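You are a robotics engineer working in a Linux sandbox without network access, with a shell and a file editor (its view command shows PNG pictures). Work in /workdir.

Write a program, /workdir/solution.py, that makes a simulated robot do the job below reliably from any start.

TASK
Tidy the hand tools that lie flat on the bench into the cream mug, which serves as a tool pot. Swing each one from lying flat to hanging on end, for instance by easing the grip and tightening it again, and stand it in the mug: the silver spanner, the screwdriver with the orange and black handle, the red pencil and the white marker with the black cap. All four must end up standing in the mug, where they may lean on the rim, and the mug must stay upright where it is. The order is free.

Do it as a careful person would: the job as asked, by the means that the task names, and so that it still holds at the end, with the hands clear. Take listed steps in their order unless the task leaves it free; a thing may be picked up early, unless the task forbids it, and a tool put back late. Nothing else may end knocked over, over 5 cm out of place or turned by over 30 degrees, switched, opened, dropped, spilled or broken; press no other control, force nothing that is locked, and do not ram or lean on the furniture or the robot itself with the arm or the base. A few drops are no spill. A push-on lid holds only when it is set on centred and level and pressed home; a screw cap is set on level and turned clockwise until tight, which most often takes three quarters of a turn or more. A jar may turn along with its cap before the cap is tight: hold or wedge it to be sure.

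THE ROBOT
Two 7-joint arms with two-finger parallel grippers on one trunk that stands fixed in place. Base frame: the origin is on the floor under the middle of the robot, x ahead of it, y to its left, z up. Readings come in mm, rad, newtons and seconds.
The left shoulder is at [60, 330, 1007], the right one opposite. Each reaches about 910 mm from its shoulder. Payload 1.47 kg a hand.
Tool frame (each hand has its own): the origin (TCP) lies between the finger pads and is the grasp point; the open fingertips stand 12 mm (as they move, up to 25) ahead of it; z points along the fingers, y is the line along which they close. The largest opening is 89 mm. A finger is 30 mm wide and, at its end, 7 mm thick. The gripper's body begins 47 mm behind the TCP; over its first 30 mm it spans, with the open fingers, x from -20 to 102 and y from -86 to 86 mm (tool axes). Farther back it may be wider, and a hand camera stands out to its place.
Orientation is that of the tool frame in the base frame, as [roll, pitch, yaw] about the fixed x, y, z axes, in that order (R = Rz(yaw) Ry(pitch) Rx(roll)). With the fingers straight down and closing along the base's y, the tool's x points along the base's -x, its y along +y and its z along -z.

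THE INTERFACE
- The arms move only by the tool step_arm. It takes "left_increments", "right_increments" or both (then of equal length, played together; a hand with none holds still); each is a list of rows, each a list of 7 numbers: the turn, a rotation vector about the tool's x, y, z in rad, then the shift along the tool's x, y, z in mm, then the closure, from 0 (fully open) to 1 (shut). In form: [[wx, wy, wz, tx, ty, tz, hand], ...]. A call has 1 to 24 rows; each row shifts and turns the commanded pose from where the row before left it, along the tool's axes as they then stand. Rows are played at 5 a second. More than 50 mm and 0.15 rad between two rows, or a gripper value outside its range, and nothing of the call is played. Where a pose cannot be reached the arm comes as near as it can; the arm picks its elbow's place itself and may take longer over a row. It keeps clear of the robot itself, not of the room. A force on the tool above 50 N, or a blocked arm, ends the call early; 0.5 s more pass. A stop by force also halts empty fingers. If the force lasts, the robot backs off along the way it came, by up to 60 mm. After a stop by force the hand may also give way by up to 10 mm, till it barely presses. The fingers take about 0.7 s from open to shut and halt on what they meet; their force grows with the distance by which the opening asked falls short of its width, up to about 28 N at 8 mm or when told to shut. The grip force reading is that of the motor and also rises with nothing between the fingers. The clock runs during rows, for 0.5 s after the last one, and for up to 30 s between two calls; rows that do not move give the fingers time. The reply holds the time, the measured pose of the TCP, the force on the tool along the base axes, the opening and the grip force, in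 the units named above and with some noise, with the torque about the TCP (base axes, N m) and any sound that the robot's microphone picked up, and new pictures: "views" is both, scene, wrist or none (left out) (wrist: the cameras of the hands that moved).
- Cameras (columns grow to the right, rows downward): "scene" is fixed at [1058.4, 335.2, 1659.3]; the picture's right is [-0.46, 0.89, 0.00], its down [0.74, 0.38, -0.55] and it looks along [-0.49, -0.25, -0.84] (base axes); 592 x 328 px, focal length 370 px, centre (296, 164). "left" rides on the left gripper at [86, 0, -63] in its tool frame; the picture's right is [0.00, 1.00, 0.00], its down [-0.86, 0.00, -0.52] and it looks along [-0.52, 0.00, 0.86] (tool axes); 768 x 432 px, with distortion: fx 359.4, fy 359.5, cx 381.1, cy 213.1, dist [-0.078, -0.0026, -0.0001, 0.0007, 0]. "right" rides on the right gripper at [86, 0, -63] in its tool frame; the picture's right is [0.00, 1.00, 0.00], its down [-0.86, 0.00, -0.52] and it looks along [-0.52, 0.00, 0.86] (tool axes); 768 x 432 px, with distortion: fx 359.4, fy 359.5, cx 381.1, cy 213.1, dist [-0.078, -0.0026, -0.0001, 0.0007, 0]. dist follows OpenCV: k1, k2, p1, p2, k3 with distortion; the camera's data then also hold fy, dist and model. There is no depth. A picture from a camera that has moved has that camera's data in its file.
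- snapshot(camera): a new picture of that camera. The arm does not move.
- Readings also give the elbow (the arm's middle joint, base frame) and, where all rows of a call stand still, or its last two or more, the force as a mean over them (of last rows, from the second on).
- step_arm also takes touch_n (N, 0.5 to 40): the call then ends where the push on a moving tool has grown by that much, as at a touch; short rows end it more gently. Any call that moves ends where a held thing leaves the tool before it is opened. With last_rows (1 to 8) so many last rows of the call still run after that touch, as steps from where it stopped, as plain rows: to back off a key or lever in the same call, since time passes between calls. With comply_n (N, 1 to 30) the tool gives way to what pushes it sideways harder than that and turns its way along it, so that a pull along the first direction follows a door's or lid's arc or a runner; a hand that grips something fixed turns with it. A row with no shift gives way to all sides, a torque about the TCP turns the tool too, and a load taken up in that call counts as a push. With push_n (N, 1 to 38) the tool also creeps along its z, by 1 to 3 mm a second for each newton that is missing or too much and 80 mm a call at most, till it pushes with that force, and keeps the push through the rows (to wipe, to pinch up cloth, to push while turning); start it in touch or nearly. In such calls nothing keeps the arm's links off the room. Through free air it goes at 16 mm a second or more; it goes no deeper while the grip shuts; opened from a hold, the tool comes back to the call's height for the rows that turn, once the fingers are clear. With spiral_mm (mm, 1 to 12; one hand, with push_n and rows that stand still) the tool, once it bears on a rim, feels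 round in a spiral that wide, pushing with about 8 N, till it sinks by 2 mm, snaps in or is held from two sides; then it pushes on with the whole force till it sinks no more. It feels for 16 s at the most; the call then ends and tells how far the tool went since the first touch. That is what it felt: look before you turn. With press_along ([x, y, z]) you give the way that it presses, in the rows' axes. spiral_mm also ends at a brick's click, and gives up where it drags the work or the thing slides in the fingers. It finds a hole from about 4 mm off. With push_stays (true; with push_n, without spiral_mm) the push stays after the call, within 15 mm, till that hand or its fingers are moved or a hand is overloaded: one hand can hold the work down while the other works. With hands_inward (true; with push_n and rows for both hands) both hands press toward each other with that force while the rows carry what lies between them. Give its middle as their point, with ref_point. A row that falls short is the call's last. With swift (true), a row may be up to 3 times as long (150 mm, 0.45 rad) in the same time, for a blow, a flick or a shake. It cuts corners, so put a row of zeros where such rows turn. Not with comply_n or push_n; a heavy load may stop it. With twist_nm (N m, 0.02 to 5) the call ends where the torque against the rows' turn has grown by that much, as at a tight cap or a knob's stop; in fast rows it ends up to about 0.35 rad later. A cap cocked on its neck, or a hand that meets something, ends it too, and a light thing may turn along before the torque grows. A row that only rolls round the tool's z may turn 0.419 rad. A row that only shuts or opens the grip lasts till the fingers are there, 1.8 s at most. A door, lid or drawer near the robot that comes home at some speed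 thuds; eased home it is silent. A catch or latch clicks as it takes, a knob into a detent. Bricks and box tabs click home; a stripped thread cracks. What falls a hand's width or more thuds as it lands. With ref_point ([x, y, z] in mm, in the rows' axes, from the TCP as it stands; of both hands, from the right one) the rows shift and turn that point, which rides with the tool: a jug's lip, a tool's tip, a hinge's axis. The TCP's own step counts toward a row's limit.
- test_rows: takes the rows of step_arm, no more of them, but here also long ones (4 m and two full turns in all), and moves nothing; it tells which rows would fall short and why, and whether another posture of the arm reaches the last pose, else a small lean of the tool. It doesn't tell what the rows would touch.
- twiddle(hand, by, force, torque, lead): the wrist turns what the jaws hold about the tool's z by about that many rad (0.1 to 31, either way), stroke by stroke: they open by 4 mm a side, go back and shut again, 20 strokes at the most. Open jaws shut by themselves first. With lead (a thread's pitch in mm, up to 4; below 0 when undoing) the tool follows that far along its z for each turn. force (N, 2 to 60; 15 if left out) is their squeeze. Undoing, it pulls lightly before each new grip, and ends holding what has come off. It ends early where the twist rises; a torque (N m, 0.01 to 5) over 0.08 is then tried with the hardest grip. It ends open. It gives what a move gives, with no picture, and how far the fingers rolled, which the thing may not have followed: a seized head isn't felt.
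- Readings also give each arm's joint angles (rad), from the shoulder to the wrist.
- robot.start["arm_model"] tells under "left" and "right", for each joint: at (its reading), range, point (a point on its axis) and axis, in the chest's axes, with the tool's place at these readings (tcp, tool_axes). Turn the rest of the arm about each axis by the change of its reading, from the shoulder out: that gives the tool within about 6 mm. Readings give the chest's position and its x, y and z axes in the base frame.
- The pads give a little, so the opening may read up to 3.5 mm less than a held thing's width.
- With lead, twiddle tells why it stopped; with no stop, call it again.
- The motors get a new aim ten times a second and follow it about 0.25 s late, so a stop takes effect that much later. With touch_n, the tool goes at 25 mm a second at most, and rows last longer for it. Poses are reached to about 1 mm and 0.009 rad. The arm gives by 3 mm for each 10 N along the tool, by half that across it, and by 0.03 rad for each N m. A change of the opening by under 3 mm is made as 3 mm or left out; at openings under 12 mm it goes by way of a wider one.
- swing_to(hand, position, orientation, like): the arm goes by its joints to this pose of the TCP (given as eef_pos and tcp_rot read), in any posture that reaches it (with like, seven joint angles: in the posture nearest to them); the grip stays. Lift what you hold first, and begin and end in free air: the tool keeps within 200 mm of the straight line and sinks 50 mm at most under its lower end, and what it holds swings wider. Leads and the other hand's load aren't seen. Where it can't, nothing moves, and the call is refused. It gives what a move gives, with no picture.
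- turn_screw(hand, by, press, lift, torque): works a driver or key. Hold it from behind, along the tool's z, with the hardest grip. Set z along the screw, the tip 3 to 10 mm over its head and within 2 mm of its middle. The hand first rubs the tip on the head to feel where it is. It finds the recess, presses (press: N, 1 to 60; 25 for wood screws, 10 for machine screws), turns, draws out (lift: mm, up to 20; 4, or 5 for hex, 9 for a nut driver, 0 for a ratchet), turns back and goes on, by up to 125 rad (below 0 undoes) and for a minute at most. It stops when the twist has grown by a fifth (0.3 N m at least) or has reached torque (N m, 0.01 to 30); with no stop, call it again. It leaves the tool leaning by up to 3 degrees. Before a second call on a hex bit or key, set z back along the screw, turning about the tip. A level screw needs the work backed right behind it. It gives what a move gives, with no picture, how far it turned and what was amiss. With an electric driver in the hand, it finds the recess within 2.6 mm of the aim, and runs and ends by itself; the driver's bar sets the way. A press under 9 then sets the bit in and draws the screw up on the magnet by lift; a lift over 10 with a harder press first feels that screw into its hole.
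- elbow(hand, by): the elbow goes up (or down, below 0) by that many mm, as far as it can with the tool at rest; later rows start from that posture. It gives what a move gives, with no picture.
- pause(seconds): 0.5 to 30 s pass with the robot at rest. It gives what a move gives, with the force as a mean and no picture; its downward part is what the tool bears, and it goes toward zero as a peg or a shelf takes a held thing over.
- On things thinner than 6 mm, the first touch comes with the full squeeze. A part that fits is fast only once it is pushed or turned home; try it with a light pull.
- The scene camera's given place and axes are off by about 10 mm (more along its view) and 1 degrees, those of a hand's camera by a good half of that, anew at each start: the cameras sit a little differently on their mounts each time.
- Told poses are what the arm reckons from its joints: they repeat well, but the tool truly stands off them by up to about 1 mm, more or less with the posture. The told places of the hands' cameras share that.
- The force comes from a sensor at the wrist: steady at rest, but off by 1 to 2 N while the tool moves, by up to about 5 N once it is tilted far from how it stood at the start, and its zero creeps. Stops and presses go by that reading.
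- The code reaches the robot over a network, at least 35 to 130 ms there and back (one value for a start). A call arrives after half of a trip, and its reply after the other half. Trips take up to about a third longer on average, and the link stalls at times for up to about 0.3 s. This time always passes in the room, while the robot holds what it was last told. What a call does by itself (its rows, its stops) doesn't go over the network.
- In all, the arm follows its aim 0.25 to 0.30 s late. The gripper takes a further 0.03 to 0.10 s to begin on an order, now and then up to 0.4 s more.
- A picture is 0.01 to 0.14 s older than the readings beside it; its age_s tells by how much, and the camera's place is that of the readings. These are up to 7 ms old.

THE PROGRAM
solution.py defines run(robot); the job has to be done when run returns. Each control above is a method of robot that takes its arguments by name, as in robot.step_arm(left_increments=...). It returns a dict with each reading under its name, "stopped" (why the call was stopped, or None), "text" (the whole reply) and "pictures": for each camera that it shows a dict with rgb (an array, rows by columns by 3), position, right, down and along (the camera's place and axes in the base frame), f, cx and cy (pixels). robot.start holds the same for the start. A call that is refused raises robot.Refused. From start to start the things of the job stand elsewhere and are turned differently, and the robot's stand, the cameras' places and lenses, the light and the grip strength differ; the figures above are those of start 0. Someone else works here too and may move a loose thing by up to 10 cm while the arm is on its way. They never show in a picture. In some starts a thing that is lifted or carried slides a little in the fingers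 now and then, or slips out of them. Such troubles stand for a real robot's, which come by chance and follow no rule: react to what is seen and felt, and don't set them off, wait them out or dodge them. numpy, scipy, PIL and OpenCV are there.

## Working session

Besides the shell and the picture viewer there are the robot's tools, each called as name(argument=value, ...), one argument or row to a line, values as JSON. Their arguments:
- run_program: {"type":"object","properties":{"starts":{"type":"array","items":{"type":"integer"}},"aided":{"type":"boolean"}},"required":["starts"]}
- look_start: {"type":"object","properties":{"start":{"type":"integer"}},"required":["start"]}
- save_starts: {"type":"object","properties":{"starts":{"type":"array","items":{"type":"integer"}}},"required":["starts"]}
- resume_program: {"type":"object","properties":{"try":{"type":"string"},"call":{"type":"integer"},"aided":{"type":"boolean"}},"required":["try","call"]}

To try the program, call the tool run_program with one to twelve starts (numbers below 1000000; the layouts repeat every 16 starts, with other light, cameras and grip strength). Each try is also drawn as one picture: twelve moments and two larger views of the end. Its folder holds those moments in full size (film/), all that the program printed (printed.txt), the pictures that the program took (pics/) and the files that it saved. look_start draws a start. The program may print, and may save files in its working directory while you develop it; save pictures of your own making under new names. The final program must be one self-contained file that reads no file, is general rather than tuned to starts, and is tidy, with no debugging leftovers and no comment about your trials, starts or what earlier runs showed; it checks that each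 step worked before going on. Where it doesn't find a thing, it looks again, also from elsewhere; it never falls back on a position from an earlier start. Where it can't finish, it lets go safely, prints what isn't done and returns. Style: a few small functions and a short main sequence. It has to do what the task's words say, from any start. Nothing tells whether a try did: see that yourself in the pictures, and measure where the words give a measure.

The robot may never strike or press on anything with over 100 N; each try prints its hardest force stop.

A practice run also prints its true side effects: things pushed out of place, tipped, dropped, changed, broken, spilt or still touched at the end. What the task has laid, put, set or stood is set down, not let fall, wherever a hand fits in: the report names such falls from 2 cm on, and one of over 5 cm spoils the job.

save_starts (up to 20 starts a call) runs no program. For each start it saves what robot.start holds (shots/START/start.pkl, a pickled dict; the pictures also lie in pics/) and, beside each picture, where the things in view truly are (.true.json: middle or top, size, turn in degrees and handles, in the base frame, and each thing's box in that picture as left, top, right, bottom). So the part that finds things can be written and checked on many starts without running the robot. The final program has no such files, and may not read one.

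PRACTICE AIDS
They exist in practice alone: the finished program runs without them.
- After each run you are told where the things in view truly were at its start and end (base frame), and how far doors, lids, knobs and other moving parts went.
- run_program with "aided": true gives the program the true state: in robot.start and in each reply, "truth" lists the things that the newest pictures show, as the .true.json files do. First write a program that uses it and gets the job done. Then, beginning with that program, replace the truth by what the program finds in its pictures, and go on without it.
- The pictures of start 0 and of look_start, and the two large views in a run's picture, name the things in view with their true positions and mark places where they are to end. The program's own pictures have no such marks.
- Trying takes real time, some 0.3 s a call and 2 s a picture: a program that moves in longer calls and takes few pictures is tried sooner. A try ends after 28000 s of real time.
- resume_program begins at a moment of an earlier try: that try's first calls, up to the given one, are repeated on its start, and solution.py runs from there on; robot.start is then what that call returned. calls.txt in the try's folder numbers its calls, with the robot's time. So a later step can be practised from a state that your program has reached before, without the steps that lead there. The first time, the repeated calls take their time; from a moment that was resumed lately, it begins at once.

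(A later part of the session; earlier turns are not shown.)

View /workdir/tmp/a.png

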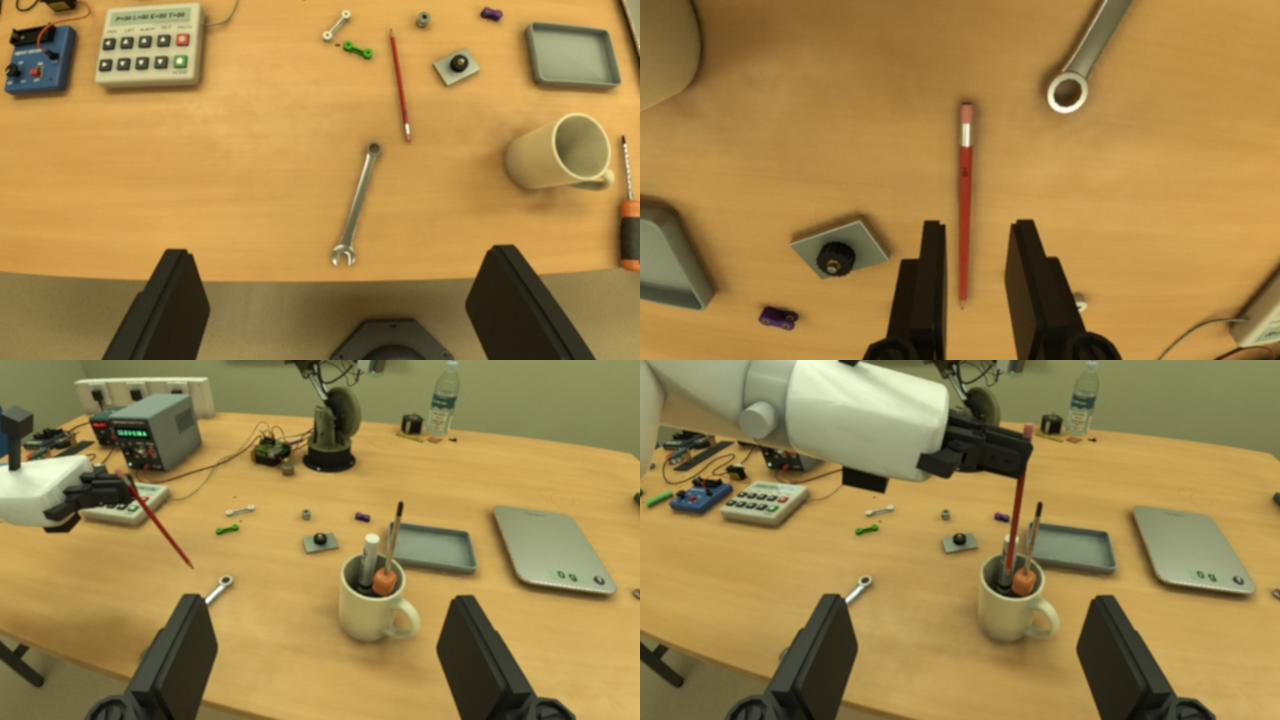

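```bash
cd /workdir; diff solution.py dev/core.py && echo same; wc -l solution.py; sed -n 1,420p solution.py
```

```text
same
1023 solution.py
"""Stands the marker, the screwdriver, the pencil and the spanner in the mug.

Each tool is pinched near one end, swung from lying flat to hanging by pitching the wrist, and lowered into
a free part of the mug until its foot touches the bottom. The idle hand's camera watches the hanging tool
and the mug. Lengths are in mm and angles in rad, in the base frame.
"""
from dataclasses import dataclass, field, replace
from itertools import combinations, product

import cv2
import numpy as np
from scipy.optimize import least_squares
from scipy.spatial.transform import Rotation

UP = np.array([0., 0., 1.])
RANDOM = np.random.default_rng(0)

BENCH = 750.                 # nominal height of the bench top; every descent is guarded by touch
TRAVEL = BENCH + 260         # from here up a hand clears all that stands in the mug
MUG_HEIGHT, MUG_FLOOR, MUG_INSIDE, MUG_OUTSIDE = 95, 7, 35, 39
FINGERTIP = 25               # how far the nearly shut fingers stand ahead of the TCP
CAMERA, SIGHT = np.array([86., 0., -63.]), np.array([-.517, 0., .856])
VANTAGES = (0, 0), (-90, -70), (40, 90)      # how far each further survey is shifted, ahead and outward
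PARKED = [-.06, -.86, -.03, 2.52, .19, 1.02, -.45]      # joint angles, the same for both arms
WATCHING = [.75, -.15, .14, 2.5, -2.17, .79, 2.5]

# Boxes in (brightness, red over green, green over blue): logarithms, relative to the wood of the bench.
PAINTS = {name: np.float32(box) for name, box in {
    'steel': [(-1.0, -.40, -.70), (.9, -.13, -.17)],
    'chrome': [(-1.0, -.40, -.70), (.9, -.09, -.10)],
    'mirror': [(-1.3, -.40, -.70), (.9, .08, .15)],
    'white': [(-.45, -.40, -.70), (.9, -.14, -.22)],
    'cream': [(-.15, -.30, -.45), (.5, -.14, -.15)],
    'black': [(-3., -.35, -.55), (-.7, .03, .03)],
    'orange': [(-.9, .14, -.10), (.1, .42, .30)],
    'red': [(-1.6, .30, -.55), (.2, 1.4, .40)],
    'pink': [(-.8, .05, -.50), (.3, .40, -.15)]}.items()}


class Setback(Exception):
    """A step did not work out."""


# ---------------------------------------------------------------- geometry

def norm(v):
    return np.linalg.norm(v, axis=-1)


def unit(v):
    return v / norm(v)[..., None]


def wrap(angle):
    return (angle + np.pi) % (2 * np.pi) - np.pi


def heading(angle):
    return np.stack([np.cos(angle), np.sin(angle), np.zeros_like(angle)], -1)


def bearing(v):
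    return np.arctan2(v[..., 1], v[..., 0])


def at_height(points, z):
    return np.concatenate([points[..., :2], np.full_like(points[..., :1], z, float)], -1)


def fractions(steps):
    """The ends of even steps from 0 to 1, more than `steps` of them."""
    return np.linspace(0, 1, int(steps) + 2)[1:]


def turn_between(axes, to_axes):
    return Rotation.from_matrix(axes.T @ to_axes).as_rotvec()


def attitude(yaw, tilt):
    """Axes of a hand whose camera side faces `yaw`; the fingers point down at tilt 0 and level at pi / 2."""
    x = heading(yaw) * np.cos(tilt) + UP * np.sin(tilt)
    z = heading(yaw) * np.sin(tilt) - UP * np.cos(tilt)
    return np.column_stack([x, np.cross(z, x), z])


def climb(score, seeds, step, finest):
    """Random search from the best seeds. The steps, and the slack of the probes, shrink as it goes."""
    for shrink in np.geomspace(1, .08, 9):
        slack = finest + step[0] * shrink / 2
        values = np.concatenate([score(seeds[i:i + 2000], slack) for i in range(0, len(seeds), 2000)])
        best = seeds[np.argsort(-values)[:int(20 + 130 * shrink ** 2)]]
        seeds = np.repeat(best, 12, 0) + RANDOM.normal(size=(12 * len(best), len(step))) * step * shrink
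        seeds[::12] = best
    return best[0], values.max()


# ---------------------------------------------------------------- pictures

def likeness(colour, box):
    """1 inside a paint's box, fading to 0 around it."""
    inside = np.minimum(colour - box[..., 0, :], box[..., 1, :] - colour) / np.float32([.25, .08, .1])
    return np.clip(1 + inside.min(-1), 0, 1)


def contrast(a, b):
    return np.tanh(norm((a - b) * np.float32([1.5, 3, 3])))


def agreement(probes, unseen=.25):
    """Mean of the probes of several views, for each pose. Probes out of sight are nan and weigh `unseen`."""
    values = np.concatenate(probes, 1)
    return np.nansum(values, 1) / np.where(np.isnan(values), unseen, 1).sum(1)


class View:
    """A hand camera's picture. `fix` is the shift and turn by which the camera sits off its told place."""

    def __init__(self, picture, fix):
        self.picture = picture
        self.lens = np.array([[picture['f'], 0, picture['cx']], [0, picture['fy'], picture['cy']], [0, 0, 1]])
        self.bend = np.array(picture['dist'], float)
        self.mount(fix)
        rgb = cv2.GaussianBlur(picture['rgb'].astype('float32'), (0, 0), .6)
        warmth = rgb[..., 0] - rgb[..., 2]
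        wood = np.median(rgb[warmth >= np.percentile(warmth, 75)], 0)
        r, g, b = cv2.split(np.log((rgb / wood + .06) / 1.06).astype('float32'))
        self.colour = np.dstack([(r + g + b) / 3, r - g, g - b])
        self.colour[280:, :265] = self.colour[280:, 497:] = np.nan      # the hand's own fingers

    def mount(self, fix):
        told = np.column_stack([self.picture[axis] for axis in ('right', 'down', 'along')])
        self.eye = self.picture['position'] + told @ fix[:3]
        self.axes = told @ Rotation.from_rotvec(fix[3:]).as_matrix()

    def project(self, points):
        x, y, z = np.moveaxis((points - self.eye) @ self.axes, -1, 0)
        x, y = x / np.maximum(z, 1), y / np.maximum(z, 1)
        k1, k2, p1, p2, k3 = self.bend
        r2 = np.minimum(x * x + y * y, 3)
        gain = 1 + r2 * (k1 + r2 * (k2 + r2 * k3)) + 2 * (p1 * y + p2 * x)
        bent = np.stack([x * gain + p2 * r2, y * gain + p1 * r2], -1)
        return (bent * self.lens.diagonal()[:2] + self.lens[:2, 2]).astype('float32')

    def rays(self, pixels):
        flat = cv2.undistortPoints(np.array(pixels, float).reshape(-1, 1, 2), self.lens, self.bend)[:, 0]
        return unit(at_height(flat, 1) @ self.axes.T)

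    def at(self, points):
        """The colours seen at a table of points."""
        return cv2.remap(self.colour, self.project(points), None, cv2.INTER_LINEAR, borderValue=(np.nan,) * 3)

    def blank(self, balls):
        """Takes these balls (x, y, z, radius) out of the picture."""
        for pixel, ball in zip(self.project(balls[:, :3]), balls):
            size = (ball[3] + 5) * self.lens[0, 0] / norm(ball[:3] - self.eye)
            cv2.circle(self.colour, (int(pixel[0]), int(pixel[1])), int(size), (np.nan,) * 3, -1)

    def streaks(self, paints, z, count):
        """Random points on long patches of these paints and the patches' headings, taken to lie at height z."""
        paint = np.nan_to_num(np.max([likeness(self.colour, PAINTS[name]) for name in paints], 0))
        gy, gx = np.gradient(cv2.GaussianBlur(paint, (0, 0), 1.5))
        cos, sin = (cv2.GaussianBlur(m, (0, 0), 7).ravel() for m in (gx * gx - gy * gy, 2 * gx * gy))
        weight = (paint.ravel() * np.hypot(cos, sin)).astype(float) + 1e-12
        picks = RANDOM.choice(paint.size, count, p=weight / weight.sum())
        pixels = np.column_stack([picks % paint.shape[1], picks // paint.shape[1]])
        along = heading(np.arctan2(sin[picks], cos[picks]) / 2 + np.pi / 2)[:, :2]
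        rays = self.rays(np.vstack([pixels, pixels + 3 * along]))
        points = self.eye + rays * (z - self.eye[2]) / np.minimum(rays[:, 2:], -.05)
        return points[:count], bearing(points[count:] - points[:count])


def common_points(first, second, patch=12, reach=48):
    """Pixels in two views that show the same spots, matched on maps of the bench top."""
    grid = at_height(np.dstack(np.meshgrid(np.arange(250, 1100), np.arange(-600, 700))), BENCH)
    maps = [view.at(grid)[..., 0] for view in (first, second)]
    shared = cv2.erode(np.isfinite(maps[0] + maps[1]).astype('uint8'), np.ones((2 * patch + 3,) * 2, 'uint8'))
    shared[:reach] = shared[-reach - 1:] = shared[:, :reach] = shared[:, -reach - 1:] = 0
    one, two = (cv2.GaussianBlur(np.nan_to_num(m), (0, 0), 1) for m in maps)
    corners = cv2.goodFeaturesToTrack(one, 120, .01, 10, mask=shared, blockSize=9)
    pairs = []
    for u, v in [] if corners is None else corners[:, 0].astype(int):
        match = cv2.matchTemplate(two[v - reach:v + reach + 1, u - reach:u + reach + 1],
                                  one[v - patch:v + patch + 1, u - patch:u + patch + 1], cv2.TM_CCOEFF_NORMED)
        _, best, _, (i, j) = cv2.minMaxLoc(match)
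        if best > .85 and 0 < min(i, j) and max(i, j) < len(match) - 1:
            around = match[j, i - 1:i + 2], match[j - 1:j + 2, i]
            fine = [(a - c) / (2 * (a - 2 * b + c) - 1e-9) for a, b, c in around]
            shift = at_height(np.array([i, j]) + fine + patch - reach, 0)
            pairs.append([first.project(grid[v, u]), second.project(grid[v, u] + shift)])
    return np.array(pairs)


def calibrate(views):
    """The fix of one camera under which its rays to the same spots meet, close above the bench."""
    matches = [(a, b, common_points(a, b)) for a, b in combinations(views, 2)]
    spread = np.array([6, 6, 15, .012, .012, .012])

    def misfit(x):
        for view in views:
            view.mount(x[:6] * spread)
        errors = [x * .7]
        for a, b, pixels in (match for match in matches if len(match[2])):
            ray, other, base = a.rays(pixels[:, 0]), b.rays(pixels[:, 1]), b.eye - a.eye
            across = np.cross(ray, other)
            height = a.eye[2] + ray[:, 2] * (np.cross(base, other) * across).sum(1) / norm(across) ** 2
            errors += [unit(across) @ base / .5, (height - BENCH - 7 - 14 * x[6]) * norm(across) / 12]
        return np.concatenate(errors)

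    x = np.zeros(7)
    for tolerance in (6, 1):
        x = least_squares(misfit, x, loss='cauchy', f_scale=tolerance).x
    misfit(x)
    return x[:6] * spread


# ---------------------------------------------------------------- the things

class Outline:
    """A rod of stretches (end, radius, paint), turned into pairs of probes across its sides and paint borders."""

    def __init__(self, thickness, *parts, borders=()):
        self.thickness, self.parts, self.length = thickness, parts, parts[-1][0]
        self.paints = sorted({part[2] for part in parts} - {None})
        probes = [(place, way, thickness / 2, False, paint) for place, way, paint in borders]
        chain = [(0, 0, 'air'), *parts, (0, 0, 'air')]
        for (start, _, before), (end, radius, paint), (_, _, after) in zip(chain, chain[1:], chain[2:]):
            if paint:
                count = max(1, round((end - start) / 12))
                probes += [(start + (end - start) * (i + .5) / count, 0, radius, False, paint) for i in range(count)]
                probes += [(place, way, min(radius, thickness / 2), other == 'air', paint)
                           for place, way, other in ((start, -1, before), (end, 1, after)) if other != paint]
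        self.place, self.way, self.radius, self.is_end = np.repeat([p[:4] for p in probes], 2, 0).T[..., None]
        self.box = np.repeat([PAINTS[p[4]] for p in probes], 2, 0)
        self.side = np.resize([-1, 1], self.place.shape)

    def radius_at(self, place):
        ends, radii, _ = zip(*self.parts)
        return np.array(radii)[np.searchsorted(ends[:-1], place)]

    def probes(self, eye, start, axis, slack):
        """For each pose (start, axis): the points just inside and just outside the edges, as the eye sees them."""
        axis = axis[:, None]
        side = unit(np.cross(axis, eye - start[:, None]))
        middle = start[:, None] + axis * self.place
        slant = (unit(eye - middle) * axis).sum(-1, keepdims=True)
        bulge = np.where(self.is_end * self.way * slant > 0, -.6, .8) * self.radius * abs(self.way)
        middle = middle + np.cross(side, axis) * bulge
        along = axis * self.way * slack / np.sqrt(1.02 - slant ** 2)
        inner, outer = (np.where(self.way, .3 * self.radius, np.maximum(self.radius + d, 0)) for d in (-slack, slack))
        return middle - along + side * self.side * inner, middle + along + side * self.side * outer

    def painted(self, view, start, axis, slack):
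        """How well each pair of probes finds its paint inside and something else outside."""
        inner, outer = map(view.at, self.probes(view.eye, start, axis, slack))
        inside = likeness(inner, self.box)
        edge = inside * (contrast(inner, outer) + np.maximum(inside - likeness(outer, self.box), 0)) / 2
        return np.minimum(edge[:, ::2], edge[:, 1::2])

    def appeared(self, before, view, start, axis, slack):
        """How well each pair of probes finds a change since `before` inside and none outside."""
        inner, outer = (contrast(before.at(p), view.at(p)) for p in self.probes(view.eye, start, axis, slack))
        edge = np.maximum(inner - outer, 0)
        return np.minimum(edge[:, ::2], edge[:, 1::2])


@dataclass(frozen=True)
class Grip:
    reach: float             # from the tool's foot to the fingers
    flipped: bool = False    # the outline's far end is the foot
    pivot: float = 0.        # turn of the tool against the hand's x, about the closing line
    depth: float = 0.        # from the TCP to the tool's axis
    cost: float = 0.
    makeshift: bool = False  # good only for moving the tool clear of things

    def pose(self, place, axes):
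        """Foot and axis of the tool, for this pose of the hand."""
        (x, _, z), cos, sin = axes.T, np.cos(self.pivot), np.sin(self.pivot)
        up = cos * x + sin * z
        return place + self.depth * (cos * z - sin * x) - self.reach * up, up

    def agrees(self, other, across, along):
        """Whether both grips put the foot at about the same place, and the tool at about the same slant."""
        (foot, up), (other_foot, other_up) = (grip.pose(0, np.eye(3)) for grip in (self, other))
        return (max(norm(np.cross(other_foot - foot, up)), 35 * norm(other_up - up)) < across
                and abs((other_foot - foot) @ up) < along)


@dataclass(frozen=True, eq=False)
class Tool:
    name: str
    outline: Outline
    grips: tuple
    slot: tuple              # where its foot had best stand, from the mug's middle
    lean: tuple              # how far it is then leant over at the height of the rim
    sure: float = .25        # the match from which it counts as seen in the mug
    upright: Outline = None  # its looks on end, where bare steel mirrors the bench
    butt: Outline = None     # a flat-ended handle, on which it may stay standing after a fall

    def ends(self, foot, up, flipped):
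        """Start and axis of the outline, from foot and axis of the tool; also the other way round."""
        return (foot + up * self.outline.length, -up) if flipped else (foot, up)

    def held(self, grip, place, axes):
        """Start and axis of the outline in a hand that has this pose."""
        return self.ends(*grip.pose(place, axes), grip.flipped)

    def makeshift_grips(self):
        return tuple(Grip((.5 + off) * self.outline.length, flipped, pivot,
                          cost=110 + 50 * abs(pivot) + 200 * off ** 2, makeshift=True)
                     for off, flipped, pivot in product((0, -.2, .2, -.38, .38), (False, True), (0, -.45, .45)))

    def width_at(self, grip):
        place = self.outline.length - grip.reach if grip.flipped else grip.reach
        return 2 * self.outline.radius_at([place - 10, place + 10]).max()

    def balls(self, start, axis):
        places = np.linspace(3, self.outline.length - 3, 24)
        return np.column_stack([start + axis * places[:, None], self.outline.radius_at(places)])


TOOLS = (
    Tool('marker', Outline(18, (42, 9.3, 'black'), (50, 8.5, 'white'), (58.5, 8.5, 'black'), (136.5, 8.5, 'white')),
         (Grip(123), Grip(123, True, cost=12)), slot=(21, 8), lean=(0, 0)),
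    Tool('screwdriver', Outline(31, (16, 13, None), (60, 15.7, 'black'), (81, 13.8, 'black'), (107, 12.3, 'orange'),
                                (192, 3, 'chrome'), (205.5, 2.8, None)),
         (Grip(129, pivot=-.2), Grip(145, pivot=-.2, cost=20)), slot=(-2, -13), lean=(-1, -4), sure=.22,
         upright=Outline(31, (18, 14, 'orange'), (60, 16.5, 'black'), (81, 14, 'black'), (107, 12, 'orange'),
                         (192, 3, 'mirror'), (205.5, 2.8, 'black')),
         butt=Outline(31, (18, 14, None), (60, 16.5, 'black'), (81, 14, 'black'), (107, 12, 'orange'))),
    Tool('pencil', Outline(8, (15, 2, None), (153, 3.7, 'red'), (166, 3.7, 'steel'), (175, 3.5, 'pink')),
         (Grip(147), Grip(147, True), Grip(125, cost=15), Grip(125, True, cost=15)), slot=(-22, 6), lean=(-7, -11)),
    Tool('spanner', Outline(8, (4, 12, None), (7, 13, 'steel'), (10, 14, 'steel'), (14, 14.5, 'steel'),
                            (18, 14, 'steel'), (22, 12.5, 'steel'), (45, 7.5, 'steel'), (160, 6, 'steel'),
                            (165, 9.8, 'steel'), (170, 10.2, 'steel'), (176, 7, 'steel'),
                            borders=[(16, -1, 'steel'), (158.5, 1, 'steel'), (172.5, -1, 'steel')]),
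         (Grip(126), Grip(112, True, cost=30)), slot=(-4, 20), lean=(-2, 8), sure=.29,
         upright=Outline(8, (8, 5, 'mirror'), (20, 6, 'mirror'), (154, 3.7, 'mirror'), (162, 7, 'steel'),
                         (169, 7.5, 'steel'), (176, 7, 'steel'))))
MUG_HANDLE = Outline(12, (28, 6.5, 'cream'))


def find_lying(tool, views):
    """Start and axis of a tool that lies on the bench, and how well it matches."""
    outline, z = tool.outline, BENCH + tool.outline.thickness / 2

    def pose(x):
        return at_height(x, z) - heading(x[..., 2]) * outline.length / 2, heading(x[..., 2])

    def score(x, slack):
        return agreement([outline.painted(view, *pose(x), slack) for view in views], 1 / len(views))

    points, angles = map(np.concatenate, zip(*(v.streaks(outline.paints, z, 6000 // len(views)) for v in views)))
    angles += np.pi * RANDOM.integers(2, size=len(angles))
    middles = points + heading(angles) * RANDOM.uniform(-.4, .4, (len(angles), 1)) * outline.length
    rough, _ = climb(score, np.column_stack([middles[:, :2], angles]), np.array([7, 7, .07]), 1.6)
    either_way = [rough + heading(rough[2]) * shift + UP * turn for shift in range(-120, 121, 2) for turn in (0, np.pi)]
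    best, match = climb(score, np.array(either_way), np.array([2.5, 2.5, .02]), 1.6)
    return pose(best), match


def find_propped(tool, views, mug):
    """Start and axis of a tool that stands on its butt, upright or leant on the mug, and how well it matches."""
    def pose(x):
        return mug + at_height(x, 0), unit(at_height(x[..., 2:], MUG_HEIGHT))

    def score(x, slack):
        return agreement([tool.butt.painted(view, *pose(x), slack) for view in views], 1 / len(views))

    feet = RANDOM.uniform((-200, -450), (100, 450), (16000, 2))
    gaps = norm(feet) - MUG_OUTSIDE - tool.butt.thickness / 2
    upright = np.hstack([feet, 0 * feet])[gaps > 0]
    leant = np.hstack([feet, -unit(feet) * gaps[:, None]])[(gaps > 0) & (gaps < 120)]
    best, match = climb(score, np.vstack([upright, leant]), np.array([6, 6, 4, 4]), 4.5)
    return pose(best), match


def find_mug(views):
    """The middle of the mug's base, by its rim, and how well that matches."""
    z, ring = BENCH + MUG_HEIGHT, heading(np.arange(28) * 2 * np.pi / 28)
    radius = (MUG_INSIDE + MUG_OUTSIDE) / 2

    def score(x, slack):
        probes = []
        for view in views:
            inner, rim, outer = (view.at(at_height(x, z)[:, None] + ring * (radius + d)) for d in (-slack, 0, slack))
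            probes.append(likeness(rim, PAINTS['cream']) * (contrast(rim, inner) + contrast(rim, outer)) / 2)
        return agreement(probes)

    points, angles = map(np.concatenate, zip(*(v.streaks(['cream'], z, 4000 // len(views)) for v in views)))
    middles = points + heading(angles + np.pi / 2) * RANDOM.choice([-radius, radius], (len(angles), 1))
    best, match = climb(score, middles[:, :2], np.array([6, 6]), 3)
    return at_height(best, BENCH), match


def find_handle(views, mug):
    """The direction in which the mug's handle points."""
    ways = heading(np.arange(90) * 2 * np.pi / 90)
    starts = mug + ways * (MUG_OUTSIDE + 4) + UP * 78
    return ways[np.argmax(agreement([MUG_HANDLE.painted(view, starts, ways, 4) for view in views]))]


def find_held(tool, grip, arm, before, view):
    """The grip as it now is, for the tool may have slid or turned in the fingers, and how well it matches."""
    outline = tool.upright or tool.outline

    def score(x, slack):
        reach, pivot, depth = x.T[..., None]
        pose = tool.held(Grip(reach, grip.flipped, pivot, depth), arm.place, arm.axes)
        looks = agreement([outline.appeared(before, view, *pose, slack), outline.painted(view, *pose, slack)])
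        return looks - .0015 * np.maximum(grip.reach - x[:, 0], 0)      # things seldom slide upward

    seeds = RANDOM.uniform([60, -1.7, 0], [outline.length + 15, .7, 30], (16000, 3))
    (reach, pivot, depth), match = climb(score, seeds, np.array([5, .04, 2]), 3)
    return Grip(reach, grip.flipped, pivot, depth), match


def find_standing(tool, flipped, views, mug):
    """Start and axis of a tool that stands in the mug, and how well it matches."""
    outline, rim = tool.upright or tool.outline, BENCH + MUG_HEIGHT
```

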